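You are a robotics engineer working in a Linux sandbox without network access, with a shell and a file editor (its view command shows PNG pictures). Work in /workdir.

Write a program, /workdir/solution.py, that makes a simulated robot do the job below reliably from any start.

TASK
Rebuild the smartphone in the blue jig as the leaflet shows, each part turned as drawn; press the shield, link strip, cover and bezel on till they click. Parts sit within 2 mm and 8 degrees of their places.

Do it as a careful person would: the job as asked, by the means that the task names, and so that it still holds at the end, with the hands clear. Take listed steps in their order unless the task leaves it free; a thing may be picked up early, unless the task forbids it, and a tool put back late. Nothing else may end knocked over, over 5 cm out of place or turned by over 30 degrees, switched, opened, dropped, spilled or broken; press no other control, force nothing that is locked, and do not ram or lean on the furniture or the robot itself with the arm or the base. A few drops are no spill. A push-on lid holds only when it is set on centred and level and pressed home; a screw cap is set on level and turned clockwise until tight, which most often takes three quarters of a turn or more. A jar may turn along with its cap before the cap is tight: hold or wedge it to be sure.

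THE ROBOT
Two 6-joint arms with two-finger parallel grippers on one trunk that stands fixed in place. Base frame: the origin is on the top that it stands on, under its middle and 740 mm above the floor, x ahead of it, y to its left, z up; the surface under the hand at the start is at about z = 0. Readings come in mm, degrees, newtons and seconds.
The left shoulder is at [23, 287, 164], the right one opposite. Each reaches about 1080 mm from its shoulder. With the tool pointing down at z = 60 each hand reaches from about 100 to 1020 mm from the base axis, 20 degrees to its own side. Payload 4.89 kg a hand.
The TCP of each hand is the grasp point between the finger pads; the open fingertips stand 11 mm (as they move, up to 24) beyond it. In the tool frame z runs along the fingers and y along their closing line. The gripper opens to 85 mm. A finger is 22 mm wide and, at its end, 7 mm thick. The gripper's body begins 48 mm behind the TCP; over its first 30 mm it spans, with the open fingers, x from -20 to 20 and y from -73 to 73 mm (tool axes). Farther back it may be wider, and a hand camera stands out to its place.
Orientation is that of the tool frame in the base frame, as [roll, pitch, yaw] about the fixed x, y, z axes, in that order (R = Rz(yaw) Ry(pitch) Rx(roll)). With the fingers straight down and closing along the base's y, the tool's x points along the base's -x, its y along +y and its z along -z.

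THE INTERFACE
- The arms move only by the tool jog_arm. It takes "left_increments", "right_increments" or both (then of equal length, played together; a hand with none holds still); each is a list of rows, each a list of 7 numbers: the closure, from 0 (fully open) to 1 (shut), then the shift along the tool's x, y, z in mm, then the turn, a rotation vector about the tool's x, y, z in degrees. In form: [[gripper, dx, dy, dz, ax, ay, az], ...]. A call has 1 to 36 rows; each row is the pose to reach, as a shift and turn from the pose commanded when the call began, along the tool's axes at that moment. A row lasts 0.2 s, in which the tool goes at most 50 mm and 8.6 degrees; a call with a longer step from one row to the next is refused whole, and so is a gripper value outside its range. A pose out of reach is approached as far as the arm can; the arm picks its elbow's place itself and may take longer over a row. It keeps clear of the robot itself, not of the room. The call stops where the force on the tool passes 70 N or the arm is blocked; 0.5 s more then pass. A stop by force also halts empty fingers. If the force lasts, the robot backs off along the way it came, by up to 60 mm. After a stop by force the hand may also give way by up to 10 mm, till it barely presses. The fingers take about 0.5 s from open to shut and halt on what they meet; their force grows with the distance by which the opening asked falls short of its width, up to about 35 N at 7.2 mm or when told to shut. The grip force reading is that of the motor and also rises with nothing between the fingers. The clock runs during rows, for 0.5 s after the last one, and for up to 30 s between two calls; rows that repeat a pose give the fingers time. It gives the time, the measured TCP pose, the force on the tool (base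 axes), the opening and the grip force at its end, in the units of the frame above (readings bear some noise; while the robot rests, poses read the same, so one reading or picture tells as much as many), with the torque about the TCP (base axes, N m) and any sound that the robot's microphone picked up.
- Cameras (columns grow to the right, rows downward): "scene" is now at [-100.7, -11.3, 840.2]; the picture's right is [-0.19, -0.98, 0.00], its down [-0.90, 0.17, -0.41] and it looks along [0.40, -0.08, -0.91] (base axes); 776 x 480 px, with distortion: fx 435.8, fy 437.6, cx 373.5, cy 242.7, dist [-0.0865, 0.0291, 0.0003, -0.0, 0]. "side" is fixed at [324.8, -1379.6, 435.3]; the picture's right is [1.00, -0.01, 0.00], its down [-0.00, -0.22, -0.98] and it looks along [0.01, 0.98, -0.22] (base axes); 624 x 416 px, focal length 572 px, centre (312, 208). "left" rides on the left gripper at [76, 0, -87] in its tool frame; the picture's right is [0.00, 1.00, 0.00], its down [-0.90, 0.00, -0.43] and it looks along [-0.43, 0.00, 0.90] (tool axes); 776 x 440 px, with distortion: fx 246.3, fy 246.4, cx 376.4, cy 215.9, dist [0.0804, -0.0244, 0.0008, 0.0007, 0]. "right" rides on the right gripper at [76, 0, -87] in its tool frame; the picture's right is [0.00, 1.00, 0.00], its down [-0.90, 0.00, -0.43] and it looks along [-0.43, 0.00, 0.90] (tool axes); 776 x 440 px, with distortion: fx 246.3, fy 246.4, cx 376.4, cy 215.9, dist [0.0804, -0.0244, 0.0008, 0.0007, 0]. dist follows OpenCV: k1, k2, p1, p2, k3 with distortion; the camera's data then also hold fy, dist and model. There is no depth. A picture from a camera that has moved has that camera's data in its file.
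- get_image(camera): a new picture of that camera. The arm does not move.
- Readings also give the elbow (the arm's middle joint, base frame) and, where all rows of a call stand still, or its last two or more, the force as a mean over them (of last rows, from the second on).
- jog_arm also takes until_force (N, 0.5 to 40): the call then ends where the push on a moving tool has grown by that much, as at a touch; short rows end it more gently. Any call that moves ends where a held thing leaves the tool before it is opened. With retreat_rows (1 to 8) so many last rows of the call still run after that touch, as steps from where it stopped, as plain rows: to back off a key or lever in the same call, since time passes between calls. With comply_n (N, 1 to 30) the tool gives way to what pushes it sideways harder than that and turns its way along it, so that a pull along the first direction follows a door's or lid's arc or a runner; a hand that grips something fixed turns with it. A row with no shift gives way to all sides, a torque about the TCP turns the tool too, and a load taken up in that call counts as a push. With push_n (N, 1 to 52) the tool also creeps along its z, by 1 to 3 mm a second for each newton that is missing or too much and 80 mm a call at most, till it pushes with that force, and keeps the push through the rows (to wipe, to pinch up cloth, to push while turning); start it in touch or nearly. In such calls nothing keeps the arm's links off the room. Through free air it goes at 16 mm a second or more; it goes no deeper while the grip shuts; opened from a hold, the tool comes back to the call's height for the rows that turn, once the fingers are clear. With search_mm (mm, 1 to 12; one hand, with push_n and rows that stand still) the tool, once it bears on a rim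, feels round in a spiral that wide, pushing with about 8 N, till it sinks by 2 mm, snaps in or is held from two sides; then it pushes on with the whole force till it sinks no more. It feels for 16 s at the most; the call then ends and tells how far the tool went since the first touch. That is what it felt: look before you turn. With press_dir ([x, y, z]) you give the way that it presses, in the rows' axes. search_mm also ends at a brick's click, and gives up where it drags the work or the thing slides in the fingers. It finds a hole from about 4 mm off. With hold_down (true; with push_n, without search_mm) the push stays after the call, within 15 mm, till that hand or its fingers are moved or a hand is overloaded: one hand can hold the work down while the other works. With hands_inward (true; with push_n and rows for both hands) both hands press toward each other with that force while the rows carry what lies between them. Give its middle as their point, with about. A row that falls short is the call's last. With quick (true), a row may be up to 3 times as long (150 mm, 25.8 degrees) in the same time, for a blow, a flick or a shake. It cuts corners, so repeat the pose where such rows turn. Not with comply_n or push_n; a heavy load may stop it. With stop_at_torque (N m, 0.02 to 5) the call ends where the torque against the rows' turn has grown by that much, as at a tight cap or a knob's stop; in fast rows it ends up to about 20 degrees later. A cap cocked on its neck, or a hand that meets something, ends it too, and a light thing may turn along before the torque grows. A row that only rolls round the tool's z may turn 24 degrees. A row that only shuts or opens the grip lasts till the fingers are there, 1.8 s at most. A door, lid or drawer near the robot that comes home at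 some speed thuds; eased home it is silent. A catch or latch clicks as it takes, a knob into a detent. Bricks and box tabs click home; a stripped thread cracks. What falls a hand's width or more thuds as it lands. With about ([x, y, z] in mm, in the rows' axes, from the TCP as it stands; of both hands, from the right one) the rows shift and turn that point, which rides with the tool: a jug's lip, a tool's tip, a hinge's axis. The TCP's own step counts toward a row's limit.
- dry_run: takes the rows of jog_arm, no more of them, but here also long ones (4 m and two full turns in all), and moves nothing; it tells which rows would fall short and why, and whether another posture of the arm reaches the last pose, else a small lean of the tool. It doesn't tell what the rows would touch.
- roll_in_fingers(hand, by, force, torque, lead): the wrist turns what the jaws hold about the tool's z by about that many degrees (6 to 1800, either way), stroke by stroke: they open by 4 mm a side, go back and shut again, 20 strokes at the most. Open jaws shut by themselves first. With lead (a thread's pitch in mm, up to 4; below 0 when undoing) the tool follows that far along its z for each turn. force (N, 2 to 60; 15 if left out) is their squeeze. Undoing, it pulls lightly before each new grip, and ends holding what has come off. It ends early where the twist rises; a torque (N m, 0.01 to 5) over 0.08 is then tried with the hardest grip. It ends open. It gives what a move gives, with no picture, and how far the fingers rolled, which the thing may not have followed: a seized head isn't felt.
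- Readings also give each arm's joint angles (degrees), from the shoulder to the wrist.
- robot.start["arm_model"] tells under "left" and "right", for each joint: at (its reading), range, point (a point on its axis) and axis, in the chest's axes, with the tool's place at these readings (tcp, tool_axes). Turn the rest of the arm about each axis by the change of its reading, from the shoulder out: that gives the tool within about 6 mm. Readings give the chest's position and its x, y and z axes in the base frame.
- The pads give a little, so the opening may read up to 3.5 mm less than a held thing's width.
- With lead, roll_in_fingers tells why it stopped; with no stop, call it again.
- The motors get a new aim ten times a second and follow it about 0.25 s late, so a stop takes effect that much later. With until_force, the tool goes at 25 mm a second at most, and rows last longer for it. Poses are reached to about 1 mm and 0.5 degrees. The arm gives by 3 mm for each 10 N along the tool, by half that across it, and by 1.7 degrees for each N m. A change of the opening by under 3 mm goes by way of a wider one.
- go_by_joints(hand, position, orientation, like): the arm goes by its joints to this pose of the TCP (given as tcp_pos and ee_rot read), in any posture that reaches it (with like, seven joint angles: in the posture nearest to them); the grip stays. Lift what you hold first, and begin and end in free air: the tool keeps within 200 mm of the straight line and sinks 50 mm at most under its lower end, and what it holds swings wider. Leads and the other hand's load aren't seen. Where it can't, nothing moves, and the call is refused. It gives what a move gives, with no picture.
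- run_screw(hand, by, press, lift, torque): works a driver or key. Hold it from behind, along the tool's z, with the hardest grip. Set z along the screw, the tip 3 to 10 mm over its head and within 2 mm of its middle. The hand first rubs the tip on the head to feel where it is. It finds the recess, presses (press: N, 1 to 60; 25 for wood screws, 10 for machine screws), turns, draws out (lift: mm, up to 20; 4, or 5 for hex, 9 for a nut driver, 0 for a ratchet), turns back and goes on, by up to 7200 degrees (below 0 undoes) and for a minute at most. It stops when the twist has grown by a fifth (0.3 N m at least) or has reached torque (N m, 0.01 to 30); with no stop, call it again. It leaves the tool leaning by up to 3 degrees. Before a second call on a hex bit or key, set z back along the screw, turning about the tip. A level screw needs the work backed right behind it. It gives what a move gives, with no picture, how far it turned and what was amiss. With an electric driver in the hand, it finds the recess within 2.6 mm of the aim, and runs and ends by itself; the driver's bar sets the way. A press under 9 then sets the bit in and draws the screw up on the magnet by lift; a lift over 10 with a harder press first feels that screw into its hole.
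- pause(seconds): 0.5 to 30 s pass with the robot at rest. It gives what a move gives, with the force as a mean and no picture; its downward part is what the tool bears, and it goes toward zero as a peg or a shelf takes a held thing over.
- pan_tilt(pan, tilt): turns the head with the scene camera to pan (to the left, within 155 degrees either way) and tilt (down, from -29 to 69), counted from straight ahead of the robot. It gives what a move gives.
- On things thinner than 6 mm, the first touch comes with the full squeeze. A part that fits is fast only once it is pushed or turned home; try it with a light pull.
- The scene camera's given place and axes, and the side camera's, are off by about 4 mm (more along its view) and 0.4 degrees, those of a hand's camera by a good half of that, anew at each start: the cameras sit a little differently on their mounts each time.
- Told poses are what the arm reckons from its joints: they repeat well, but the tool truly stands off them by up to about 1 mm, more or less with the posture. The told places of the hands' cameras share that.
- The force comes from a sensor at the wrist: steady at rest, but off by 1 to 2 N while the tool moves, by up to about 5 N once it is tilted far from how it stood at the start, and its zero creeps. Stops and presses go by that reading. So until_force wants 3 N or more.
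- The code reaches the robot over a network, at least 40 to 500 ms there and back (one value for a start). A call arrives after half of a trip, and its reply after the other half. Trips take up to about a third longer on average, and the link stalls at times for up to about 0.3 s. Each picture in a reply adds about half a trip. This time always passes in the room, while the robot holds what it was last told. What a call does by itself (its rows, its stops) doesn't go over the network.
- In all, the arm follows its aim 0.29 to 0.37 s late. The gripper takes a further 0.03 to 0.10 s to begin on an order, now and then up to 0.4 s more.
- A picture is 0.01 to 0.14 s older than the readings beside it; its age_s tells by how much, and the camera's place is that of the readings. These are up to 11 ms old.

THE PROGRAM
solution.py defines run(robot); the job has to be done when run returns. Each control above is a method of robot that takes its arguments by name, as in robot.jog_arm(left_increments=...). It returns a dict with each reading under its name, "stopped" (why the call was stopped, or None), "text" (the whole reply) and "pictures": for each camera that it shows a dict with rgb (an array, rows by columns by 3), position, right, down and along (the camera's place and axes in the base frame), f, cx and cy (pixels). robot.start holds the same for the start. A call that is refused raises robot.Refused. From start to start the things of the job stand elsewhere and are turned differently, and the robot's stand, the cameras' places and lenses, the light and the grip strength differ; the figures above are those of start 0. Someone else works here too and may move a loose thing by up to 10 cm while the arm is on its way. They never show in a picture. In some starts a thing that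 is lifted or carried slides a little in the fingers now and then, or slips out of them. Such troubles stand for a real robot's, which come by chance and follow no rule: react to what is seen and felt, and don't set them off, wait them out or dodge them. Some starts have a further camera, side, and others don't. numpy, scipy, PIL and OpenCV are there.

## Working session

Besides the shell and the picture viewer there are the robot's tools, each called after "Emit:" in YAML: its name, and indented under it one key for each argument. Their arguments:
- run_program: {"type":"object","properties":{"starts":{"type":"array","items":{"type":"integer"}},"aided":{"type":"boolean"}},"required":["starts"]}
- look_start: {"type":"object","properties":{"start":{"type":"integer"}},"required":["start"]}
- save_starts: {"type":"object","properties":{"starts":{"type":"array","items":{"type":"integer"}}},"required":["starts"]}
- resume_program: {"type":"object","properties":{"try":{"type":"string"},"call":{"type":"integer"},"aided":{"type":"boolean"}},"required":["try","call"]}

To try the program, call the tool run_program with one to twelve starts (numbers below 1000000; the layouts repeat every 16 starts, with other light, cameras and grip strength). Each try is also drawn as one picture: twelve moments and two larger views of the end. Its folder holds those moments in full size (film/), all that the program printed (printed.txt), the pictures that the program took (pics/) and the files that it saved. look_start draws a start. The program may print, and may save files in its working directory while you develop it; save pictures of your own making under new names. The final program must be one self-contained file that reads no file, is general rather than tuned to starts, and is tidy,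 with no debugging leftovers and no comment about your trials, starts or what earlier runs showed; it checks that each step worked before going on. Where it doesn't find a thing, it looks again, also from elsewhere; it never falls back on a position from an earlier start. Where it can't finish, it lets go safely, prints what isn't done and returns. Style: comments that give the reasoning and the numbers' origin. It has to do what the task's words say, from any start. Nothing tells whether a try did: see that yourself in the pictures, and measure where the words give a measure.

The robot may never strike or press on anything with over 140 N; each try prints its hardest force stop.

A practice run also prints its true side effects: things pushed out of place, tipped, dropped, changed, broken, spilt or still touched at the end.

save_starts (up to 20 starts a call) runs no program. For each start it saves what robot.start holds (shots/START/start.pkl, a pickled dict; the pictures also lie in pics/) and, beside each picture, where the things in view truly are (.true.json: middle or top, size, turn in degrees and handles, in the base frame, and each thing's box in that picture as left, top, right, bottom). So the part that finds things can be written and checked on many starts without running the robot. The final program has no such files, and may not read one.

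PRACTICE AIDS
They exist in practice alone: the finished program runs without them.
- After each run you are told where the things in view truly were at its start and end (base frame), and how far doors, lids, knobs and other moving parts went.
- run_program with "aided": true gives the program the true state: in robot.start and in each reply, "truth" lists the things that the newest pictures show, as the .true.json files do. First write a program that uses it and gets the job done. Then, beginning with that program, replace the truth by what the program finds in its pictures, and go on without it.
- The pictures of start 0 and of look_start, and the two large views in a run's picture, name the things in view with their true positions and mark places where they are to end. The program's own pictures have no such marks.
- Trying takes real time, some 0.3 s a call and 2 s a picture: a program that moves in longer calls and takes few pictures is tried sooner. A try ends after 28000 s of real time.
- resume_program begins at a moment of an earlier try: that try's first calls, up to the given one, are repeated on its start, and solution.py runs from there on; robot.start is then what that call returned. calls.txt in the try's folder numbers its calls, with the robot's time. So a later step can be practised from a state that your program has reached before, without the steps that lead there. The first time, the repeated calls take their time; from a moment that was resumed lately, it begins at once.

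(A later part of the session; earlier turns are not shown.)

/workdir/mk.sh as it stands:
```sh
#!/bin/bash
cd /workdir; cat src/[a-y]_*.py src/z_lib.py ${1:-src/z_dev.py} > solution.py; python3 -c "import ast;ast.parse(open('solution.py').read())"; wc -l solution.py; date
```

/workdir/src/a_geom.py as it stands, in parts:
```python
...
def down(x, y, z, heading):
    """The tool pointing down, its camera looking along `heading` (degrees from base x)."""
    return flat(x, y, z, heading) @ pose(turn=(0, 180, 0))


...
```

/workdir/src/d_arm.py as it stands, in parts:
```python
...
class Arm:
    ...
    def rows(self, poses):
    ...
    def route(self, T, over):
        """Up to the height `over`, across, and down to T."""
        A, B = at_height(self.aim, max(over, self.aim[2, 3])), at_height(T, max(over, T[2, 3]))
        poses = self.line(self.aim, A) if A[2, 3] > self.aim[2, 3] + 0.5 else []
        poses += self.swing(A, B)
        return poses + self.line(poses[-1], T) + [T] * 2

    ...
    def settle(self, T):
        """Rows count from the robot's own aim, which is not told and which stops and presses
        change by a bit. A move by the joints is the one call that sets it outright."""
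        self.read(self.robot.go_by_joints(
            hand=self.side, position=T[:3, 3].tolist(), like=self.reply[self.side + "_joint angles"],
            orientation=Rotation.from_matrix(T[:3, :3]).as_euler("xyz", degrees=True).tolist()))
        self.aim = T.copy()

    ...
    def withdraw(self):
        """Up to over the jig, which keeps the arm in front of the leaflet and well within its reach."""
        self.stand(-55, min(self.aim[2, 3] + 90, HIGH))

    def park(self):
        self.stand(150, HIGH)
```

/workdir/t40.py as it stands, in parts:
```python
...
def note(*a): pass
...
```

```bash
cd /workdir && cat src/h_job.py src/z_lib.py src/z_dev.py; cat lg.sh drops.py t46.py dev.py
```

```text
class Job:
    def __init__(self, robot):
        self.robot = robot
        self.left, self.right = Hand(robot, "left"), Hand(robot, "right")
        self.hand, self.fitted, self.mats = None, [], []
        self.sightings = []  # (part, pose) for all that looked like a part in the first survey
        self.places, self.posts = {}, {}  # each part's last known pose, and its pose on its post
        self.before = None  # a hand, and its view of the table before it last moved the present part

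    def use(self, hand):
        """One arm works at a time; the other waits folded back, out of its way."""
        if hand is not self.hand:
            if self.hand:
                self.hand.withdraw()
                self.hand.park()
            self.hand = hand
            hand.withdraw()
        return hand

    def find_jig(self):
        for pan, tilt in ((-10, 62), (15, 55), (-35, 55)):
            self.robot.pan_tilt(pan=pan, tilt=tilt)
            picture = self.robot.get_image(camera="scene")["pictures"]["scene"]
            plan = Plan([View(picture, np.eye(4), told_pose(picture))], (400, 0), 23, (700, 1200), 2)
            likeness, F = plan.matches(JIG, WOOD, detail=28)[0]
            note("scene", likeness, six(F))
            if likeness > 0.5:
                return F
        raise Trouble("the blue jig is not to be seen")

    def prepare(self):
        for hand in (self.left, self.right):
            hand.settle(hand.T)
            hand.park()
        F = self.find_jig()
        for hand in (self.right, self.left):
            self.use(hand).calibrate(F)
        self.take_stock(self.survey([-20]))

    def survey(self, rows):
        """Views of the table on both sides of the jig from above, in rows so far beyond the jig."""
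        hand, views = self.use(self.left), []
        x, y = hand.frame[:2, 3]
        hand.set_opening(85)
        for k, dx in enumerate(rows):
            for dy in np.arange(300, -381, -85)[::(-1) ** k]:
                T = down(x + dx, y + dy, 120, -90)
                if hand.reaches(T, 120):
                    hand.go(T, 120)
                    views.append(hand.look())
        return views

    def plan(self, views, z, step):
        F = self.left.frame
        return Plan(views, F[:2, 3] - 30, F[2, 3] + z, (500, 900), step)

    def take_stock(self, views):
        """Find the two mats, and share out the places on them among the parts, the surest matches first."""
        table, F, found = self.plan(views, MAT_TOP, 2), self.left.frame, []
        for _, M in table.matches(prints(0, MAT, 190, 250), WOOD, 180, 2, detail=60, rim=4):
            M, w, h = table.grey_patch(slab(M, 190, 250, 0))
            note("mat", _, six(M)[[0, 1, 5]], w, h)
            self.mats.append(slab(M, w, h, 0))
            # The parts lie about square on their mat, which also tells which way up a symmetric one is.
            yaw = yaw_of(F) + wrap(yaw_of(M) - yaw_of(F), 180)
            plan = Plan(views, M[:2, 3], F[2, 3] + POST + 3.5, (320, 320), 1)
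            found += [(likeness, part, flat(*G[:2, 3], F[2, 3] + POST, yaw)) for part in PARTS
                      for likeness, G in plan.matches(part.faces, MAT, 20, 10, detail=17, start=yaw - 7)
                      if inside(self.mats[-1][:, :2], G[None, :2, 3]) > 8]
        self.sightings = [match[1:] for match in sorted(found, key=lambda match: -match[0])]
        for part, G in self.sightings:
            if part not in self.places and not any(p.covers(H, G) for p, H in self.places.items()):
                self.places[part] = G
                note("stock", part.name, six(G)[[0, 1, 5]], true_any(part))
        self.posts = dict(self.places)

    def bodies(self, part):
        """All that is known to stand on the table but the part itself. A post is half as wide as its part."""
        F = self.hand.frame
        posts = [slab(G, *(p.hi - p.lo)[:2] / 2 + 1, 0) for p, G in self.posts.items()]
        others = [body for p, G in self.places.items() if p is not part
                  for body in p.bodies(F @ p.seat if p in self.fitted else G)]
        return jig_bodies(F) + self.mats + posts + others

    def guesses(self, part):
        """Places to look for the part: where the table has changed since it was taken, where it
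        was last, and then wherever new surveys show something like it."""
        last = self.places.get(part, self.left.frame)
        if self.before:
            hand, before = self.before
            self.use(hand).set_opening(85)
            hand.go(before.tool, TRAVEL)
            middle = (last[:2, 3] + hand.frame[:2, 3]) / 2
            size = np.abs(last[:2, 3] - hand.frame[:2, 3]) + 260
            for G in changes(before, hand.look(), middle, hand.frame[2, 3] + POST, size, apply(last, part.box(3))):
                yield G @ flat(yaw=yaw_of(last)), False
        yield last, last is self.posts.get(part)
        if not self.before:
            emptied = [(p, self.posts[p]) for p in self.fitted if p in self.posts] + [(part, last)]
            yield from [(G, True) for p, G in self.sightings
                        if p is part and not any(q.covers(H, G) for q, H in emptied)][:3]
        for rows in ([-20], [-110, 40]):
            plan = self.plan(self.survey(rows), POST, 1.2)
            others = [G for p, G in self.places.items() if p is not part and p not in self.fitted]
            found = [G for _, G in plan.matches(part.faces, MAT, part.period, 8)]
            for G in sorted(found, key=lambda G: any(norm(G[:2, 3] - H[:2, 3]) < 8 for H in others))[:3]:
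                yield G, False

    def locate(self, part):
        """The part's pose and whether it is on its post; the hand that reaches it is then in use."""
        for G, posted in self.guesses(part):
            note("guess", part.name, six(G)[[0, 1, 5]])
            for hand in (self.hand, self.right if self.hand is self.left else self.left):
                poses = self.use(hand).viewpoints(part, G, 180 * (G[0, 3] > hand.frame[0, 3] - 10), (-55, 55, 0))
                if poses and hand.reaches(at_height(G @ part.grasp(), 40), TRAVEL):
                    break
            else:
                continue
            before = hand, hand.overlook(part, G)
            top = hand.viewpoints(part, G, heading_of(G @ part.grasp())) if posted else None
            for on_post in (True, False) if top else (False,):
                try:
                    G = hand.measure(part, G, top[0], PARTS) if on_post else hand.examine(part, G, poses, PARTS)
                except NotThere as trouble:
                    note(" NOT THERE", trouble)
                    continue
                self.places[part], self.before, hand.bodies = G, before, self.bodies(part)
                if on_post:
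                    self.posts[part] = G
                return G, on_post
        raise Trouble("it is nowhere to be seen")

    def install(self, part):
        self.before, helped = None, False
        for _ in range(ATTEMPTS):
            try:
                G, on_post = self.locate(part)
                hand = self.hand
                seat = hand.frame @ part.seat
                beside_seat = np.abs(part.errors(inv(seat) @ part.turned_near(G, yaw_of(seat)))[:, :2]).max() < 4
                if part is TRAY:
                    grip = hand.take(part, G, on_post)
                    if not grip.usual:
                        hand.put_down(grip, self.posts[part])
                        self.places[part], self.before = self.posts[part], None
                        continue
                    hand.slide_in(grip)
                else:
                    if helped or not beside_seat:
                        hand.place(hand.take(part, G, on_post))
                    helped = True
                    hand.seat(part, self.fitted)
                self.fitted.append(part)
                return
            except Trouble as trouble:
                print(f"{part.name}: {trouble}")
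                note("TROUBLE", str(trouble)[:150])
                self.hand.let_go()
                if "nowhere" in str(trouble): break
        raise Trouble("it could not be fitted")


ATTEMPTS = 6


def run(robot):
    job = Job(robot)
    try:
        job.prepare()
        for part in PARTS:
            mark(job, part)
            job.install(part)
        print("The phone is rebuilt.")
    except (Trouble, robot.Refused) as trouble:
        print(f"Stopped: {trouble}. Not fitted:", ", ".join(p.name for p in PARTS if p not in job.fitted))
    if job.hand:
        job.hand.let_go()
        job.hand.withdraw()


import pickle, sys, time
np.set_printoptions(suppress=True, linewidth=200, precision=2)
VIEWS, NOW, LAST, SPOIL = [], {"t": 0, "part": "start", "n": 0}, {}, {}
TRUE = {"flash": "flash module", "battery": "flat battery", "SIM tray": "sim tray"}
def six(T): return np.r_[T[:3, 3], turn_of(T)]
def note(*a):
    with open("log.txt", "a") as f: print(f"{NOW['t']:.0f}", *[round(float(x), 2) if isinstance(x, float) else x for x in a], file=f)
def things(reply):
    tr = reply.get("truth", [])
    return {t["name"]: t for t in (tr.get("things", []) if isinstance(tr, dict) else tr)}
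def watch(arm, reply):
    NOW["t"] = reply.get("t", 0)
    s = reply.get("stopped")
    if s and "as much as was asked" not in s: note("   STOPPED", s, arm.T[:3, 3], arm.width)
def keep(view, reply):
    view.truth = things(reply); NOW["n"] += 1; VIEWS[:] = [view]
    for k, t in view.truth.items():
        o = LAST.get(k)
        if o and k != TRUE.get(NOW["part"], NOW["part"]) and (norm(np.subtract(o["centre"], t["centre"])) > 2.5 or abs(o["tilt"] - t["tilt"]) > 2): note("   MOVED", k, o["centre"], o["yaw"], "->", t["centre"], t["yaw"], t["tilt"])
        LAST[k] = t
    LAST.pop(TRUE.get(NOW["part"], NOW["part"]), None)
    d = dict(view.__dict__); d["rgb"] = cv2.imencode(".png", view.rgb)[1]
    pickle.dump(d, open(f"{NOW['n']:03d}_{NOW['part'].replace(' ', '_')}_{sys._getframe(2).f_code.co_name}.pkl", "wb"))
def true(v, part):
    t = v.truth.get(TRUE.get(part.name, part.name))
    return t and (t["centre"], t["yaw"], "tilt", t["tilt"])
def mark(job, part):
    NOW["part"] = part.name; note("=====", part.name, "cpu", time.process_time())
def spoil(hand, part, T):
    if part.name in SPOIL:
        d = SPOIL.pop(part.name); note("   SPOIL", d)
        return shifted(T, hand.frame[:3, :3] @ d)
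    return T
def true_any(part):
    t = LAST.get(TRUE.get(part.name, part.name))
    return t and (t["centre"], t["yaw"])
DROP, RNG = set(), np.random.default_rng(0)
def drop(hand, grip, poses):
    if grip.part.name not in DROP: return poses
    DROP.discard(grip.part.name)
    k = int(RNG.integers(2, len(poses) - 1))
    rows = hand.rows(poses[:min(k + 2, 36)])
    for r in rows[hand.side + "_increments"][k:]: r[0] = max(0., 1 - (grip.width + 5) / 85)
    hand.read(hand.robot.jog_arm(**rows)); hand.aim = hand.T.copy(); hand.set_opening(grip.width + 5)
    note("   DROPPED row", k, "of", len(poses), poses[k][:3, 3], "frame", apply(inv(hand.frame), poses[k][:3, 3]))
    raise Trouble("dropped")


def run(robot):
    global RNG, ATTEMPTS
    RNG = np.random.default_rng(int(abs(robot.start["left_tcp_pos"][0] * 10 + robot.start["pictures"]["left"]["rgb"].sum())))
    DROP.update(p.name for p in PARTS); ATTEMPTS = 3
    job = Job(robot)
    job.prepare()
    real = job.survey
    def none(rows): raise Trouble("it is nowhere to be seen")
    job.survey = none
    for part in PARTS:
        mark(job, part)
        try:
            job.install(part)
        except Trouble as t:
            note("FAILED", part.name, t)
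        except Exception:
            import traceback; note("CRASH", traceback.format_exc()); job.hand.aim = job.hand.T.copy(); job.hand.let_go()
    job.hand.let_go(); job.hand.withdraw()
#!/bin/bash
# lg.sh run from to : the log between two parts
awk -v a="===== $2" -v b="===== $3" 'index($0,a){p=1} index($0,b)&&b!="===== "{p=0} p' runs/$1/log.txt | grep -v -E " guess |HEARD|release at|frame moved|parts rest" | sed -E 's/ +/ /g; s/\[ /[/g; s/([0-9]\.[0-9])[0-9]/\1/g; s/\.0([],])/\1/g' | cut -c1-${4:-150}
import sys,re,glob
for r in sys.argv[1:]:
  for f in sorted(glob.glob(f'runs/{r}*/log.txt')):
    part=None; st=0; print(f)
    for l in open(f):
        if '=====' in l: part=l.split('=====')[1].split('cpu')[0].strip()
        if 'DROPPED' in l or 'left the tool' in l and 'STOPPED' in l: st=1; d=re.sub(r'\s+',' ',l.split('frame')[-1].strip() if 'DROPPED' in l else 'natural '+l[-30:].strip())
        if st and 'truly' in l: print('  ',part,d,l.split('truly')[1].strip()); st=0
from dev import *
import re,sys
TRUE = {"flash": "flash module", "battery": "flat battery", "SIM tray": "sim tray"}
def build(runs):
    S=[]
    for r in runs:
        log=open(r+'/log.txt').read()
        fr=[eval(m) for m in re.findall(r'frame (\[[-\d., e]+\])\n',log)][:2]
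        F=pose(fr[1][:3],fr[1][3:])
        fs=sorted(glob.glob(r+'/*_examine.pkl')); allf=sorted(glob.glob(r+'/*.pkl'))
        for i in range(0,len(fs),3):
            V=[lv(f) for f in fs[i:i+3]]; name=fs[i].split('/')[-1][4:-12].replace('_',' ')
            p=[q for q in PARTS if q.name==name][0]; t=None
            for v in V: t=v.truth.get(TRUE.get(name,name),t)
            g=V[2].tool@pose((70-p.radius/2,0,0))
            S.append(dict(part=name,files=fs[i:i+3],truth=t,G=g[:2,3],F=F))
    return S
if __name__=='__main__':
    S=build(sorted(sum([glob.glob(f'runs/{a}*') for a in sys.argv[1:]],[]))); pickle.dump(S,open('tmp/ex.pkl','wb')); ims=[]; seen=set()
    for k,s in enumerate(S):
        t=s['truth']
        if t and norm(np.subtract(t['centre'][:2],s['G']))<30 and (s['part'],tuple(t['centre'])) not in seen:
            seen.add((s['part'],tuple(t['centre'])))
            if t['tilt']>45:
                ims+=[label(crop(lv(f),t['centre'],56,56,3),f"{k} {s['part'][:8]} {t['tilt']}") for f in s['files']]
    print(len(S),len(seen)); save('tmp/a.png',tile(ims,9))
import pickle, glob, time
for f in sorted(glob.glob('/workdir/src/[a-y]_*.py')): exec(compile(open(f).read(), f, 'exec'))
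from vis import save, load, gam, grid
def sheet(patches, k=4, n=5):
    out=[]
    for p in patches:
        a=np.zeros((p.shape[0]*p.shape[1],3)); b=a.copy(); a[p.edge]=p.rgb; b[p.edge]=p.drawn
        out.append(np.vstack([a.reshape(p.shape)[::-1,::-1],b.reshape(p.shape)[::-1,::-1]]))
    return tile([cv2.resize(o,None,fx=k,fy=k,interpolation=cv2.INTER_NEAREST) for o in out],n)
def tile(ims,n):
    rows=[]
    for i in range(0,len(ims),n):
        r=ims[i:i+n]; h=max(a.shape[0] for a in r)
        rows.append(np.hstack([np.pad(a,((0,h-a.shape[0]+4),(0,4),(0,0))) for a in r]))
    w=max(a.shape[1] for a in rows)
    return np.vstack([np.pad(a,((0,0),(0,w-a.shape[1]),(0,0))) for a in rows])
np.set_printoptions(suppress=True, linewidth=200, precision=2)
def fingers(T,w):
    out=[]
    for s in (1,-1):
        c=np.array([[x,s*(w/2+y),tip(w)-z] for x in (-12,12) for y,z in ((-0.5,-0.5),(8,-0.5),(-0.5,45),(22,45))])
        out.append(apply(T,c))
        out.append(apply(T,[[x,s*y,z] for x in (-20,20) for y,z in ((w/2-6,-22),(w/2+22,-22),(10,-70),(75,-70))]))
    out.append(apply(T,[[x,y,z] for x in (-38,38) for y in (-40,40) for z in (-70,-50)]))
    return out
def lv(f):
    v=View.__new__(View); v.__dict__=pickle.load(open(f,'rb'))
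    if v.rgb.ndim<3: v.rgb=cv2.imdecode(v.rgb,1)
    return v
def crop(v,X,w,h,k):
    c=v.pixel(np.array([X],float))[0]
    im=cv2.getRectSubPix(v.rgb,(w,h),tuple(map(float,c)))[::-1,::-1]
    return cv2.resize(im,None,fx=k,fy=k,interpolation=cv2.INTER_CUBIC)
def label(im,t):
    im=np.ascontiguousarray(im); cv2.putText(im,t,(3,14),0,0.5,(255,255,0),1); return im
def six(T): return np.r_[T[:3, 3], turn_of(T)]
NOM=pose((76,0,-87)); NOM[:3,:3]=Rotation.from_matrix(np.array([[0,1,0],[-0.902,0,-0.431],[-0.431,0,0.902]]).T).as_matrix()
def note(*a): print(*a)
def refine2(views, faces, G, spread, **k):
    x, P = fit(views, lambda x: (faces, [inv(v.T) @ G @ pose(x[:3], x[3:]) for v in views]), spread, **k)
    return G @ pose(x[:3], x[3:]), P
def overlay(v,faces,G,X,w,h,k):
    c=v.pixel(np.array([X],float))[0]
    im=np.ascontiguousarray(gam(cv2.resize(cv2.getRectSubPix(v.rgb,(w,h),tuple(map(float,c))),None,fx=k,fy=k,interpolation=cv2.INTER_CUBIC),0.6))
    for f in faces:
        p=((v.pixel(apply(G,f[0]))-c+[(w-1)/2,(h-1)/2]+0.5)*k-0.5).astype(np.float32)
        cv2.polylines(im,[(cv2.convexHull(p)*16).astype(int)],True,(255,0,0),1,cv2.LINE_AA,4)
    return im[::-1,::-1]
def _plan(self, T, w, h, step):
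    nx, ny = round(w / step), round(h / step)
    a, b = np.meshgrid((np.arange(nx) - (nx - 1) / 2) * step, ((ny - 1) / 2 - np.arange(ny)) * step)
    uv = self.pixel(apply(T, np.stack([a, b, 0 * a], -1))).astype(np.float32)
    return cv2.remap(self.rgb, uv[..., 0], uv[..., 1], cv2.INTER_LINEAR)
View.plan=_plan
```

```bash
cd /workdir && ls runs | tail -8; ./lg.sh 028_start104 charging logic 170; head -30 runs/028_start104/log.txt | cut -c1-170
```

```text
024_start122
024_start123
024_start130
025_start130
026_start130
027_start130
028_start101
028_start104
163 ===== charging board cpu 22.6
192 DRIFT [-2.2 2.5 -1. ]
221 spot 0.5 [129.3 -280.6 17.1 0. ]
221 NOT THERE it is not to be seen there
225 DRIFT [-1.5 1.4 -0]
228 truly ([62, -240, 15], -67, 'tilt', 0)
228 spot 0.4 [130.7 -282.5 4.8 0. ]
228 NOT THERE it is not to be seen there
240 spot 0.3 [186.3 168.8 17.1 14.6]
240 NOT THERE it is not to be seen there
248 truly ([62, -240, 15], -67, 'tilt', 0)
248 spot 0.3 [185.5 170.2 19.8 22]
248 NOT THERE it is not to be seen there
259 spot 0.2 [190.5 110.7 17.1 22]
259 NOT THERE it is not to be seen there
267 truly ([62, -240, 15], -67, 'tilt', 0)
267 spot 0.5 [233.8 82.3 28.8 176.3]
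267 NOT THERE what lies there looks more like the earpiece
267 TROUBLE it is nowhere to be seen
275 FAILED charging board it could not be fitted
24 scene 0.84 [268.1  -32.22  23.     0.     0.   -88.3 ]
40 jig 0.79 [272.57 -29.82  23.     0.     0.   -88.42]
70 scatter 0.1
70 mount [74.261, -2.32, -85.178, -20.32, -19.847, 88.585] frame [277.018, -29.971, 23.0, -0.0, -0.0, -90.033]
99    DRIFT [ 1.4   0.94 -2.5 ]
104 jig 0.75 [276.7  -29.82  23.     0.     0.   -88.42]
135 scatter 0.1
135 mount [78.556, 0.546, -90.948, -20.18, -19.916, 88.549] frame [276.873, -29.861, 22.8, 0.0, 0.0, -89.995]
163 mat 0.6 [268.69 153.15 113.36] 169.67 248.75
163 mat 0.52 [ 160.95 -215.25  112.62] 189.69 248.92
163 stock flash [309.69 108.15 -66.64] ([309.0, 108.0, 15.0], -71.0)
163 stock link strip [ 131.1  -151.44  -67.38] ([131.0, -151.0, 14.0], -68.0)
163 stock small camera [256.69 208.15 -66.64] ([256.0, 207.0, 16.0], -67.0)
163 stock logic board [346.93 185.92 -66.64] ([348.0, 186.0, 15.0], -63.0)
163 stock selfie camera [286.69 160.15 -66.64] ([287.0, 160.0, 15.0], -62.0)
163 stock steel shield [251.58  84.54 -66.64] ([252.0, 84.0, 14.0], -67.0)
163 stock large camera [325.69 237.15 -66.64] ([326.0, 237.0, 16.0], -62.0)
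163 stock battery [ 226.94 -141.4   -67.38] ([227.0, -142.0, 15.0], -64.0)
163 stock earpiece [369.69 134.15 -66.64] ([370.0, 134.0, 15.0], -66.0)
163 stock headphone socket [ 121.95 -209.25  -67.38] ([123.0, -209.0, 15.0], -71.0)
163 stock vibration motor [ 171.95 -188.25  -67.38] ([173.0, -188.0, 15.0], -69.0)
163 stock back cover [ 227.43 -242.69  -67.38] ([230.0, -243.0, 15.0], -68.0)
163 stock loudspeaker [ 124.37 -285.67  -67.38] ([124.0, -286.0, 15.0], -65.0)
163 stock SIM tray [186.71 106.32 -66.64] ([186.0, 106.0, 14.0], -67.0)
163 stock camera bezel [182.21 176.35 -66.64] ([180.0, 175.0, 15.0], -67.0)
163 stock charging board [  64.64 -238.93  -67.38] ([62.0, -240.0, 15.0], -67.0)
163 ===== charging board cpu 22.62
163 guess charging board [  64.64 -238.93  -67.38]
192    DRIFT [-2.2   2.56 -1.  ]
193 guess charging board [ 129.48 -288.21  -67.38]
```

```bash
cd /workdir && grep -n -E "=====|TROUBLE|FAILED|CRASH|NOT THERE" runs/028_start104/log.txt | cut -c1-110 | grep -v "dropped"; nproc; free -g
```

```text
27:163 ===== charging board cpu 22.62
32:221  NOT THERE it is not to be seen there
36:228  NOT THERE it is not to be seen there
39:240  NOT THERE it is not to be seen there
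42:248  NOT THERE it is not to be seen there
45:259  NOT THERE it is not to be seen there
48:267  NOT THERE what lies there looks more like the earpiece
49:267 TROUBLE it is nowhere to be seen
50:275 FAILED charging board it could not be fitted
51:275 ===== logic board cpu 39.28
69:342 ===== small camera cpu 44.28
74:350  NOT THERE it is not on its post
92:410 ===== large camera cpu 48.0
110:498 ===== earpiece cpu 50.45
122:546  NOT THERE it is not to be seen there
125:562  NOT THERE it is not to be seen there
137:602 TROUBLE the fingers find no room round it
144:644 TROUBLE nothing was felt where it should lie
145:648 FAILED earpiece it could not be fitted
146:648 ===== selfie camera cpu 62.56
164:719 ===== flash cpu 64.42
194:866 TROUBLE it does not sit in its place
200:884 TROUBLE the fingers find no room round it
201:889 FAILED flash it could not be fitted
202:889 ===== headphone socket cpu 72.79
221:972 ===== vibration motor cpu 77.01
236:1013 TROUBLE it is not in the fingers
244:1035 TROUBLE it is not in the fingers
245:1039 FAILED vibration motor it could not be fitted
246:1039 ===== loudspeaker cpu 78.97
282:1202 TROUBLE it does not sit in its place
312:1362 TROUBLE it does not sit in its place
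313:1365 FAILED loudspeaker it could not be fitted
314:1365 ===== battery cpu 92.18
332:1417 TROUBLE the fingers find no room round it
339:1455 TROUBLE it is not in the fingers
340:1459 FAILED battery it could not be fitted
341:1459 ===== steel shield cpu 104.56
355:1511 TROUBLE it is not in the fingers
362:1543 TROUBLE it is not in the fingers
363:1547 FAILED steel shield it could not be fitted
364:1547 ===== link strip cpu 113.96
376:1578  NOT THERE it is not to be seen there
380:1595  NOT THERE it is not to be seen there
384:1603 TROUBLE the fingers find no room round it
389:1628  NOT THERE it is not to be seen there
395:1672 TROUBLE it is not in the fingers
396:1676 FAILED link strip it could not be fitted
397:1676 ===== back cover cpu 145.14
401:1684  NOT THERE it is not on its post
415:1733 TROUBLE it is not in the fingers
424:1773 TROUBLE it is not in the fingers
425:1776 FAILED back cover it could not be fitted
426:1776 ===== camera bezel cpu 159.85
440:1826 TROUBLE it is not in the fingers
446:1842  NOT THERE it is not to be seen there
450:1857  NOT THERE it is not to be seen there
451:1857 TROUBLE it is nowhere to be seen
452:1863 FAILED camera bezel it could not be fitted
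453:1863 ===== SIM tray cpu 170.57
2
               total        used        free      shared  buff/cache   available
Mem:               3           0           3           0           0           3
Swap:              0           0           0
```

```bash
cd /workdir && cat src/z_dry.py; ls runs/028_start104 | grep -v pkl | head; grep -n "dry_run" runs/028_start104/calls.txt | head -40 | cut -c1-260
```

```text
NEAR={0: {'loudspeaker': (231.0, -352.0, -82.0), 'headphone socket': (252.0, -278.0, -88.0), 'charging board': (185.0, -291.0, -84.0), 'sim tray': (161.0, 58.0, -60.0), 'camera bezel': (148.0, 126.0, -60.0)}, 1: {'loudspeaker': (201.0, -271.0, -110.0), 'charging board': (190.0, -195.0, -113.0), 'sim tray': (189.0, 127.0, -93.0), 'back cover': (306.0, -316.0, -113.0)}, 2: {'vibration motor': (208.0, -205.0, -78.0), 'loudspeaker': (144.0, -293.0, -74.0), 'headphone socket': (155.0, -217.0, -81.0), 'charging board': (90.0, -238.0, -77.0), 'sim tray': (107.0, 123.0, -90.0), 'steel shield': (159.0, 76.0, -90.0), 'link strip': (173.0, -162.0, -77.0), 'back cover': (255.0, -268.0, -77.0), 'camera bezel': (129.0, 188.0, -90.0)}, 3: {'loudspeaker': (208.0, -327.0, -95.0), 'headphone socket': (246.0, -260.0, -101.0), 'charging board': (177.0, -256.0, -98.0), 'sim tray': (156.0, 115.0, -103.0), 'steel shield': (196.0, 58.0, -103.0), 'camera bezel': (192.0, 174.0, -103.0)}, 4: {'small camera': (201.0, 223.0, -87.0), 'loudspeaker': (214.0, -308.0, -75.0), 'headphone socket': (227.0, -232.0, -81.0), 'charging board': (162.0, -251.0, -78.0), 'sim tray': (100.0, 153.0, -88.0), 'steel shield': (154.0, 109.0, -88.0), 'camera bezel': (119.0, 219.0, -88.0)}, 5: {'loudspeaker': (230.0, -308.0, -68.0), 'headphone socket': (233.0, -231.0, -75.0), 'charging board': (171.0, -259.0, -71.0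)}, 6: {'loudspeaker': (220.0, -322.0, -103.0), 'headphone socket': (267.0, -261.0, -109.0), 'charging board': (200.0, -248.0, -106.0)}, 7: {'loudspeaker': (277.0, -353.0, -59.0), 'headphone socket': (268.0, -276.0, -66.0), 'charging board': (211.0, -313.0, -62.0), 'sim tray': (159.0, 49.0, -64.0), 'camera bezel': (151.0, 117.0, -64.0)}, 8: {'loudspeaker': (124.0, -286.0, -65.0), 'headphone socket': (123.0, -209.0, -71.0), 'charging board': (62.0, -240.0, -67.0), 'sim tray': (186.0, 106.0, -67.0), 'link strip': (131.0, -151.0, -68.0), 'back cover': (230.0, -243.0, -68.0), 'camera bezel': (180.0, 175.0, -67.0)}, 9: {'loudspeaker': (93.0, -248.0, -102.0), 'headphone socket': (138.0, -186.0, -108.0), 'charging board': (71.0, -174.0, -104.0), 'link strip': (180.0, -145.0, -105.0), 'back cover': (203.0, -277.0, -105.0)}, 10: {'loudspeaker': (269.0, -293.0, -90.0), 'charging board': (232.0, -224.0, -93.0), 'sim tray': (161.0, 129.0, -86.0), 'camera bezel': (178.0, 195.0, -86.0)}, 11: {'loudspeaker': (171.0, -273.0, -88.0), 'headphone socket': (201.0, -201.0, -94.0), 'charging board': (132.0, -206.0, -91.0), 'sim tray': (166.0, 182.0, -97.0), 'back cover': (285.0, -275.0, -91.0), 'camera bezel': (196.0, 243.0, -97.0)}, 12: {'loudspeaker': (229.0, -314.0, -69.0), 'headphone socket': (233.0, -237.0, -76.0), 'charging board': (170.0, -263.0, -72.0)}, 13: {'loudspeaker': (207.0, -274.0, -88.0), 'charging board': (168.0, -207.0, -91.0), 'sim tray': (165.0, 87.0, -82.0), 'camera bezel': (179.0, 154.0, -82.0)}, 14: {'loudspeaker': (213.0, -269.0, -95.0), 'charging board': (183.0, -198.0, -97.0), 'sim tray': (199.0, 119.0, -96.0)}, 15: {'loudspeaker': (176.0, -278.0, -79.0), 'charging board': (128.0, -218.0, -82.0), 'sim tray': (193.0, 185.0, -105.0), 'camera bezel': (231.0, 242.0, -105.0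)}}
import re
def why(robot, A, T):
    t = robot.dry_run(**A.rows([at_height(T, 100), T]))["text"]
    return "ok" if "every row" in t else "/".join(re.findall(r"row \d: ([^;]*); short by ([\d.]*)", t)[-1])
def run(robot):
    L, R = Arm(robot, "left"), Arm(robot, "right")
    for A, B in ((L, R), (R, L)):
        B.park(); A.go(down(400, 150 if A is L else -150, 400, 0), 400)
        A.go(down(300, 0, 100, 0))
        for i, d in NEAR.items():
            for k, (x, y, yaw) in d.items():
                if A is R and not (y > 0 and np.hypot(x - 60, y - 420) < 260) and not (y < 0 and np.hypot(x - 60, y + 420) > 230): continue
                r = [why(robot, A, down(x, y, 37, yaw + dh)) for dh in (0, 90, 180)]
                if r != ["ok"] * 3: print(A.side, i, k, (x, y, yaw), r)
calls.txt
film
film.png
log.txt
pics
printed.txt
solution.py
57:57 140.1 s dry_run
60:60 146.6 s dry_run
63:63 148.7 s dry_run
66:66 150.8 s dry_run
69:69 152.9 s dry_run
72:72 155.1 s dry_run
75:75 157.2 s dry_run
78:78 159.3 s dry_run
81:81 161.4 s dry_run
84:84 167.3 s dry_run
85:85 167.4 s dry_run
86:86 167.5 s dry_run
87:87 167.5 s dry_run
88:88 167.6 s dry_run
89:89 167.7 s dry_run
96:96 193.2 s dry_run
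97:97 193.2 s dry_run
98:98 193.3 s dry_run
99:99 193.3 s dry_run
100:100 193.4 s dry_run
101:101 193.5 s dry_run
102:102 193.5 s dry_run
103:103 193.6 s dry_run
104:104 193.7 s dry_run
105:105 193.7 s dry_run
111:111 214.7 s dry_run
112:112 214.7 s dry_run
113:113 214.8 s dry_run
114:114 214.8 s dry_run
115:115 214.9 s dry_run
118:118 218.2 s dry_run
119:119 218.3 s dry_run
129:129 233.1 s dry_run
130:130 233.2 s dry_run
131:131 233.2 s dry_run
132:132 233.3 s dry_run
133:133 233.4 s dry_run
136:136 237.3 s dry_run
145:145 253.1 s dry_run
146:146 253.2 s dry_run
```

```bash
cd /workdir && sed -n 110,245p runs/028_start104/log.txt | grep -v -E "HEARD|release at|frame moved" | sed -E 's/ +/ /g; s/\[ /[/g; s/([0-9]\.[0-9])[0-9]/\1/g; s/\.0([],])/\1/g' | cut -c1-150
```

```text
498 ===== earpiece cpu 50.4
498 guess earpiece [369.6 134.1 -66.6]
508 spot 0.8 [370.1 134.6 17.7 117. ]
517 spot 0.7 [369.9 134.4 17.7 117. ]
517 earpiece at [369.9 134.3 12.9 -65.6 ] rough 13.3 0.3 ([370, 134, 15], -66, 'tilt', 0)
523 grip 9.9 10 [-0.2 -2. 0.4] off [-0.3 0.0 -0]
525 DROPPED row 3 of 12 [359.9 83.1 47.8 ] frame [-113.1 82.8 24.8 ]
525 TROUBLE dropped
534 changes 0.9 119.0 [([362, 121], 1381769)]
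534 guess earpiece [361.7 121.4 -65.6 ]
546 truly ([364, 125, 10], -50, 'tilt', 90)
546 spot 0.4 [369.9 133.8 14. 117. ]
546 NOT THERE it is not to be seen there
546 guess earpiece [369.9 134.3 -65.6 ]
562 spot 0.4 [369.7 134.7 17.7 117. ]
562 NOT THERE it is not to be seen there
568 truly ([364, 125, 10], -50, 'tilt', 90)
568 spot 0.5 [369.7 134.0 11. 117. ]
568 earpiece found at [369.4 135.4 8.2 10.1 -7.9 114.1] tilt 10.8
568 way (0, 0) [-0. 0. 0.3] True 10
582 TOUCHED -8.5 [-0.4 -1.5 2.3]
584 way (0, -1) [-4.5 0. -0.4] False 10
588 TOUCHED -6.8 [-0.1 -2.2 2. ]
590 way (0, 1) [4. 0. 1.1] False 10
594 TOUCHED -8.5 [-0.5 -1.4 2.3]
596 way (0, -2) [-10.5 0. -0.4] False 10
600 TOUCHED -5.9 [0.3 -1.8 1.6]
602 TROUBLE the fingers find no room round it
609 changes 1.0 27.3 [([315, -25], 174479), ([246, -135], 122326), ([223, -42], 83772)]
609 guess earpiece [315.1 -25.0 -65.4 ]
622 truly ([364, 125, 10], -50, 'tilt', 90)
622 spot 0.6 [333.8 -44.8 23. 90. ]
622 earpiece found at [334.2 -44.8 20.1 -2.7 0.9 90.2] tilt 2.5
635 lies [-0.5 0.8 -0.0 20.2 -2.9 -0.8] rise [-2.5 0.8 -1.5 1.7] ([364, 125, 10], -50, 'tilt', 90)
644 TROUBLE nothing was felt where it should lie
648 FAILED earpiece it could not be fitted
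648 ===== selfie camera cpu 62.5
648 guess selfie camera [286.6 160.1 -66.6]
654 spot 0.9 [286.9 159.6 17.4 25.7]
656 spot 0.7 [287.1 159.8 17.4 25.7]
656 selfie camera at [287.0 159.5 13.6 -62.1] rough 13.0 0.3 ([287, 160, 15], -62, 'tilt', 0)
662 grip 10.9 11 [-0.4 -1.9 0.9] off [-0.2 0.2 0]
664 DROPPED row 6 of 12 [321.2 24.5 58.2] frame [-54.5 44.2 35.2]
664 TROUBLE dropped
673 changes 0.8 41.7 [([310, 62], 238202), ([293, 155], 147151), ([311, -41], 9737)]
673 guess selfie camera [309.8 62.1 -62.1]
686 truly ([312, 62, 2], -77, 'tilt', 0)
686 spot 0.9 [311.6 61.9 5. 12.8]
686 selfie camera found at [311.5 61.9 1.0 0.2 -0.1 13.3] tilt 0.3
686 way (0, 0) [3. 0. 0.] True 11
699 grip 11.2 11 [-0.4 -2.6 0.5] off [-0.1 -0.3 -0.3]
702 in hand [0.0 0.6] [-0.0 -0.2] 11.2 ([334, -25, 34], -90, 'tilt', 0) [334.0 -25.1 33.3 -90.1 ]
719 lies [-0.0 -0.5 0.2 1.2 1.2 -0.7] rise [0.2 0.4 -0.0 0.1] ([334, -26, 25], -91, 'tilt', 0)
719 ===== flash cpu 64.4
719 guess flash [309.6 108.1 -66.6]
726 spot 0.9 [309.2 108.3 17.5 12.8]
728 spot 0.9 [309.4 107.8 17.5 25.7]
728 flash at [309.2 108.0 13.4 -70.9] rough 14.3 0.1 ([309, 108, 15], -71, 'tilt', 0)
733 grip 11.2 11 [-0.4 -1.7 1. ] off [-0.7 0.3 0.1]
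735 DROPPED row 2 of 10 [312.4 78.5 47.7] frame [-108.5 35.4 24.7]
735 TROUBLE dropped
744 changes 0.9 35.8 [([299, -17], 256285), ([252, -66], 64307), ([241, -140], 54798)]
744 guess flash [298.7 -17.1 -70.9]
756 truly ([309, 108, 15], -71, 'tilt', 0)
756 spot 0.7 [320.8 -25.8 26. 0. ]
756 flash found at [321.4 -26.0 19.9 -3.1 -1.5 1] tilt 3.5
766 lies [0.4 -0.2 -3.4 -0.5 -2.1 -0.9 ] rise [-3.5 -3.6 -3.1 -3.2] ([309, 108, 15], -71, 'tilt', 0)
776 NUDGED [-0. -0. 0.] [-0.6 0.2 0. ] from [-3.8 43.7 1.5] to [-4.7 43.9 1.2] [-0.1 -5.2 5.5]
783 lies [0.1 0.1 -3.1 -0.7 -1.3 3.2] rise [-3.2 -3.3 -2.9 -3.1] ([309, 108, 15], -71, 'tilt', 0)
794 NUDGED [-0. -0. 0.] [-0.3 -0.0 0. ] from [-3.8 44.5 1.5] to [-4.9 44.3 1.2] [-0.8 -5.3 5.4]
801 lies [0.1 -0.4 -3.0 1. -1.3 -0.2] rise [-3.3 -3.1 -3.0 -2.8] ([309, 108, 15], -71, 'tilt', 0)
811 NUDGED [-0. -0. 0.] [-0.2 0.3 0. ] from [-4.4 43.4 1.3] to [-4.6 44.1 1] [-2.7 -5.8 5.6]
818 lies [0.2 0.1 -3.5 1.7 -2.2 -0] rise [-3.9 -3.6 -3.5 -3.1] ([309, 108, 15], -71, 'tilt', 0)
829 NUDGED [-0. -0. 0.] [-0.5 -0.2 0. ] from [-4.1 43.9 1.4] to [-5.0 43.4 0.9] [1.3 -5.1 4.6]
836 lies [0.2 0.5 -3.2 -4.2 -1.5 3.1 ] rise [-2.9 -3.7 -2.7 -3.5] ([309, 108, 15], -71, 'tilt', 0)
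846 NUDGED [-0. -0. 0.] [-0.4 -0.1 0. ] from [-4.0 45.1 1.8] to [-5.2 44.9 1.5] [-0.9 -5.1 5.5]
853 lies [0.2 0.0 -3.4 -0.5 -2. 0.6 ] rise [-3.5 -3.6 -3.1 -3.2] ([309, 108, 15], -71, 'tilt', 0)
864 NUDGED [-0. -0. 0.] [-0.4 0.0 0. ] from [-4.2 44.6 1.4] to [-4.9 44.1 1] [-1.1 -6.2 7.5]
866 TROUBLE it does not sit in its place
872 changes 1.2 33.6 [([316, -43], 158746), ([243, -137], 72670), ([231, -62], 70765)]
872 guess flash [315.6 -42.7 -88.9]
884 truly ([309, 108, 15], -71, 'tilt', 0)
884 spot 0.7 [321.7 -25.4 23. 0. ]
884 flash found at [321.8 -25.8 18.6 -6.3 -0.7 -1] tilt 6.3
884 TROUBLE the fingers find no room round it
889 FAILED flash it could not be fitted
889 ===== headphone socket cpu 72.7
889 guess headphone socket [121.9 -209.2 -67.3]
914 DRIFT [-1.9 -2.4 -1.4 ]
921 spot 0.9 [122.3 -208.8 17.8 -72. ]
923 spot 0.8 [122.0 -209.1 17.8 -72. ]
923 headphone socket at [122.3 -208.8 12.8 -71. ] rough 12.5 0.2 ([123, -209, 15], -71, 'tilt', 0)
928 grip 10.9 11 [0.1 0.3 0.2] off [0.0 -0.0 -0.3]
931 DROPPED row 8 of 14 [198.6 -52.9 54.7 ] frame [23.1 -78.2 31.9 ]
931 TROUBLE dropped
939 changes 1.2 115.5 [([181, -83], 1126423), ([131, -204], 185853), ([128, -219], 857)]
939 guess headphone socket [181.0 -83.1 -71. ]
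948 truly ([181, -82, 2], -85, 'tilt', 0)
948 spot 0.9 [180. -81.3 4.8 -84. ]
948 headphone socket found at [180.3 -82.0 0.8 -1.2 -5.0 -84.7] tilt 4.7
948 way (0, 0) [-0. -0. 0.] True 11
958 grip 10.9 11 [0.2 0.3 1.1] off [-0.2 0.3 -0.7]
960 in hand [0.0 0.7] [0.2 -0] 10.9 ([221, -9, 34], -90, 'tilt', 0) [220.6 -8.8 32.2 -90. ]
972 lies [0.0 -0.3 0.2 -1.0 0.6 -0.2] rise [0.4 0.1 0.2 0] ([220, -9, 25], -90, 'tilt', 0)
972 ===== vibration motor cpu 77.0
972 guess vibration motor [171.9 -188.2 -67.3]
978 spot 0.9 [172.3 -187.8 17.4 0. ]
980 spot 0.8 [172.6 -188.2 17.4 0. ]
980 vibration motor at [172.5 -188.1 12.3 -67. ] rough 13.7 0.4 ([173, -188, 15], -69, 'tilt', 0)
985 grip 11.2 11 [0.2 0.5 0.8] off [-0.4 -0.4 -0.1]
989 DROPPED row 9 of 12 [234.0 -8.4 55.8] frame [-21.4 -42.8 33]
989 TROUBLE dropped
997 changes 0.8 74.8 [([234, -13], 272017), ([182, -187], 41318)]
997 guess vibration motor [234.4 -13.0 -67. ]
1005 truly ([234, -18, 26], -92, 'tilt', 14)
1005 spot 0.8 [233.6 -18.7 28.8 0. ]
1005 vibration motor found at [234.5 -17.9 24.6 5.6 -13. 0.7] tilt 14.1
1005 way (30, 3) [5.5 9.6 -0.5] False 11
1011 TOUCHED -0.4 [0. 0.4 1.3]
1013 TROUBLE it is not in the fingers
1019 changes 1.0 22.5 [([231, -35], 116104), ([309, -38], 62969), ([341, -15], 29994)]
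1019 guess vibration motor [231.3 -34.7 -66.2]
1027 truly ([234, -18, 26], -88, 'tilt', 13)
1027 spot 0.8 [234.1 -18.6 28.8 0. ]
1027 vibration motor found at [234.7 -18.0 24.4 5.4 -11.6 0.5 ] tilt 12.8
1027 way (30, 2) [5.3 9.2 -0.4] False 11
1033 TOUCHED -0.5 [0. 0.3 1.3]
1035 TROUBLE it is not in the fingers
1039 FAILED vibration motor it could not be fitted
```

```bash
cd /workdir && cat > src/z_dev.py <<'EOF'
import re
def run(robot):
    L, R = Arm(robot, "left"), Arm(robot, "right")
    for A in (L, R): A.settle(A.T); A.park()
    for A in (L, R):
        A.withdraw()
        why = {}
        ys = np.arange(-60, -401, -20)
        for z in (70, 37):
          for h in (-157, -67, 23, 113):
            note(A.side, "z", z, "heading", h, "y from -60 to -400")
            for x in range(160, -21, -30):
                first = A.route(down(x, ys[0], z, h), 66)[:-2]
                first = first[::-1 - len(first) // 16][::-1]
                t = robot.dry_run(**A.rows(first + [down(x, y, z, h) for y in ys]))["text"]
                bad = {}
                for r, w in re.findall(r"row (\d+): ([^;]*);", t):
                    bad[int(r) - 1 - len(first)] = why.setdefault(w, chr(65 + len(why)))
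                note(f"{x:4d}", "".join(bad.get(k, ".") for k in range(len(ys))), "pre" if any(k < 0 for k in bad) else "")
        note(why, t)
        A.park()
EOF
./mk.sh
```

```text
1329 solution.py
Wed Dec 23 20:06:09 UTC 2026
```

Emit:
run_program:
  starts: [104]

```text
start 104: the program ran to its end; ended at 70 s after 126 calls; force stops 0; side effects: none; picture: runs/029_start104/film.png
truly, at the start (base frame, mm): large camera middle [326.0, 237.0, 16.0], turned -62.0 degrees; small camera middle [256.0, 207.0, 16.0], turned -67.0 degrees; selfie camera middle [287.0, 160.0, 15.0], turned -62.0 degrees; flash module middle [309.0, 108.0, 15.0], turned -71.0 degrees; earpiece middle [370.0, 134.0, 15.0], turned -66.0 degrees; loudspeaker middle [124.0, -286.0, 15.0], turned -65.0 degrees; headphone socket middle [123.0, -209.0, 15.0], turned -71.0 degrees; flat battery middle [227.0, -142.0, 15.0], turned -64.0 degrees; charging board middle [62.0, -240.0, 15.0], turned -67.0 degrees; logic board middle [348.0, 186.0, 15.0], turned -63.0 degrees; sim tray middle [186.0, 106.0, 14.0], turned -67.0 degrees; steel shield middle [252.0, 84.0, 14.0], turned -67.0 degrees; link strip middle [131.0, -151.0, 14.0], turned -68.0 degrees; back cover middle [230.0, -243.0, 15.0], turned -68.0 degrees; camera bezel middle [180.0, 175.0, 15.0], turned -67.0 degrees; smartphone leaflet middle [567.0, -29.0, 133.0], turned -87.0 degrees
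truly, at the end (base frame, mm): large camera middle [326.0, 237.0, 16.0], turned -62.0 degrees; small camera middle [256.0, 207.0, 16.0], turned -67.0 degrees; selfie camera middle [287.0, 160.0, 15.0], turned -62.0 degrees; flash module middle [309.0, 108.0, 15.0], turned -71.0 degrees; earpiece middle [370.0, 134.0, 15.0], turned -66.0 degrees; loudspeaker middle [124.0, -286.0, 15.0], turned -65.0 degrees; headphone socket middle [123.0, -209.0, 15.0], turned -71.0 degrees; flat battery middle [227.0, -142.0, 15.0], turned -64.0 degrees; charging board middle [62.0, -240.0, 15.0], turned -67.0 degrees; logic board middle [348.0, 186.0, 15.0], turned -63.0 degrees; sim tray middle [186.0, 106.0, 14.0], turned -67.0 degrees; steel shield middle [252.0, 84.0, 14.0], turned -67.0 degrees; link strip middle [131.0, -151.0, 14.0], turned -68.0 degrees; back cover middle [230.0, -243.0, 15.0], turned -68.0 degrees; camera bezel middle [180.0, 175.0, 15.0], turned -67.0 degrees
```

```bash
cd /workdir && python3 - <<'EOF'
L=[l.rstrip() for l in open('runs/029_start104/log.txt')]
blocks=[];cur=None
for l in L:
    s=l.split(' ',1)[1]
    if 'heading' in s: cur=[s.replace(' y from -60 to -400','')]; blocks.append(cur)
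    elif s.startswith('{'): print(s[:600]); cur=None
    elif cur is not None and 'DRIFT' not in s: cur.append(s)
for i in range(0,len(blocks),4):
    for r in zip(*blocks[i:i+4]): print(' | '.join(f'{x:27s}' for x in r))
EOF
```

```text
{'the arm would meet the other arm': 'A', "the arm would meet the robot's body": 'B', 'joint 6 at its end (1 is at the shoulder)': 'C'} left hand would fall short: row 11, 12, 13, 14, 15, 16, 17, 18, 19, 20, 21, 22, 23, 24, 25, 26, 27, 28, 29, 30, 31 (row 11: the arm would meet the robot's body; short by 25.0 mm and 10.0 degrees; no clear posture reaches the last pose from here)
{'joint 6 at its end (1 is at the shoulder)': 'A', "the arm would meet the robot's body": 'B'} right hand would fall short: row 12, 13, 14, 15, 16, 22, 23, 24, 25, 26, 27, 28, 29, 30, 31, 32 (row 12: the arm would meet the robot's body; short by 23.0 mm and 3.0 degrees; no clear posture reaches the last pose from here)
left z 70 heading -157      | left z 70 heading -67       | left z 70 heading 23        | left z 70 heading 113      
 160 ..............A...     |  160 .............B....     |  160 .............A....     |  160 .................. pre
 130 .............B....     |  130 ............B.....     |  130 ............A.....     |  130 .................. pre
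 100 ............B.....     |  100 ............B.....     |  100 ............B.....     |  100 .................. pre
  70 ...........B......     |   70 ............A.....     |   70 ...........B......     |   70 ...........A......    
  40 .................. pre |   40 .................. pre |   40 .................. pre |   40 ..........A.......    
  10 .................. pre |   10 .................. pre |   10 .................. pre |   10 .................. pre
 -20 .................. pre |  -20 .................. pre |  -20 .................. pre |  -20 .................. pre
left z 37 heading -157      | left z 37 heading -67       | left z 37 heading 23        | left z 37 heading 113      
 160 ..............A...     |  160 ............B.....     |  160 ............A.....     |  160 .................. pre
 130 .............B....     |  130 ............B.....     |  130 ............A.....     |  130 .................. pre
 100 ...........B......     |  100 ............B.....     |  100 ...........B......     |  100 .................. pre
  70 .................. pre |   70 ............A.....     |   70 .................. pre |   70 ...........A......    
  40 .................. pre |   40 .................. pre |   40 .................. pre |   40 ...B..............    
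  10 .................. pre |   10 .................. pre |   10 .................. pre |   10 .................. pre
 -20 .................. pre |  -20 .................. pre |  -20 .................. pre |  -20 .................. pre
right z 70 heading -157     | right z 70 heading -67      | right z 70 heading 23       | right z 70 heading 113     
 160 .........A........     |  160 ..........B.......     |  160 ........B.........     |  160 ..........B.......    
 130 .........A........     |  130 .........B........     |  130 ........B.........     |  130 .........B........    
 100 .........B........     |  100 ........B.........     |  100 ........B.........     |  100 ........B.........    
  70 .........B........     |   70 ........B.........     |   70 ........B.........     |   70 ........B.........    
  40 .................. pre |   40 .................. pre |   40 .................. pre |   40 .........B........    
  10 .................. pre |   10 .................. pre |   10 .................. pre |   10 .................. pre
 -20 .................. pre |  -20 .................. pre |  -20 .................. pre |  -20 .................. pre
right z 37 heading -157     | right z 37 heading -67      | right z 37 heading 23       | right z 37 heading 113     
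 160 ........B.........     |  160 ........B.........     |  160 ........B.........     |  160 ........B.........    
 130 .......B..........     |  130 .......B..........     |  130 .......B..........     |  130 .......B..........    
 100 .......B..........     |  100 .......B..........     |  100 .......B..........     |  100 .......B..........    
  70 .................. pre |   70 .......B..........     |   70 .................. pre |   70 .......B..........    
  40 .................. pre |   40 .................. pre |   40 .................. pre |   40 .......B..........    
  10 .................. pre |   10 .................. pre |   10 .................. pre |   10 .................. pre
 -20 .................. pre |  -20 .................. pre |  -20 .................. pre |  -20 .................. pre
```

```bash
cd /workdir && for d in runs/024* runs/028* runs/029*; do echo $d $(ls -l --time-style=+%T $d/solution.py $d/film.png $d/calls.txt $d/log.txt | awk '{print $6}') $(ls -lt --time-style=+%T $d/*.pkl 2>/dev/null | awk '{print $6}' | sed -n '1p;$p') $(wc -l < $d/calls.txt) $(ls $d/*.pkl 2>/dev/null | wc -l) $(tail -1 $d/calls.txt); done; df -h /workdir | tail -1; du -sh runs
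```

```text
runs/024_start121 00:00:00 00:00:00 18:05:56 17:47:10 18:05:56 17:48:03 480 124 480 718.0 s jog_arm
runs/024_start122 00:00:00 00:00:00 18:06:30 17:47:08 18:06:23 17:48:03 465 126 465 834.2 s jog_arm
runs/024_start123 00:00:00 00:00:00 17:55:11 17:47:10 17:54:11 17:48:04 173 41 173 300.0 s jog_arm
runs/024_start130 00:00:00 00:00:00 18:06:56 17:47:11 18:06:46 17:48:06 443 107 443 838.8 s jog_arm
runs/028_start101 00:00:00 00:00:00 19:57:33 19:19:46 19:57:33 19:20:26 1290 299 1290 1918.2 s jog_arm
runs/028_start104 00:00:00 00:00:00 20:01:00 19:19:47 20:01:00 19:20:25 1440 310 1440 1952.0 s jog_arm
runs/029_start104 00:00:00 00:00:00 20:09:03 20:07:09 126 0 126 70.1 s jog_arm
/dev/vda        252G  5.9G   76G   8% /
3.9G	runs
```

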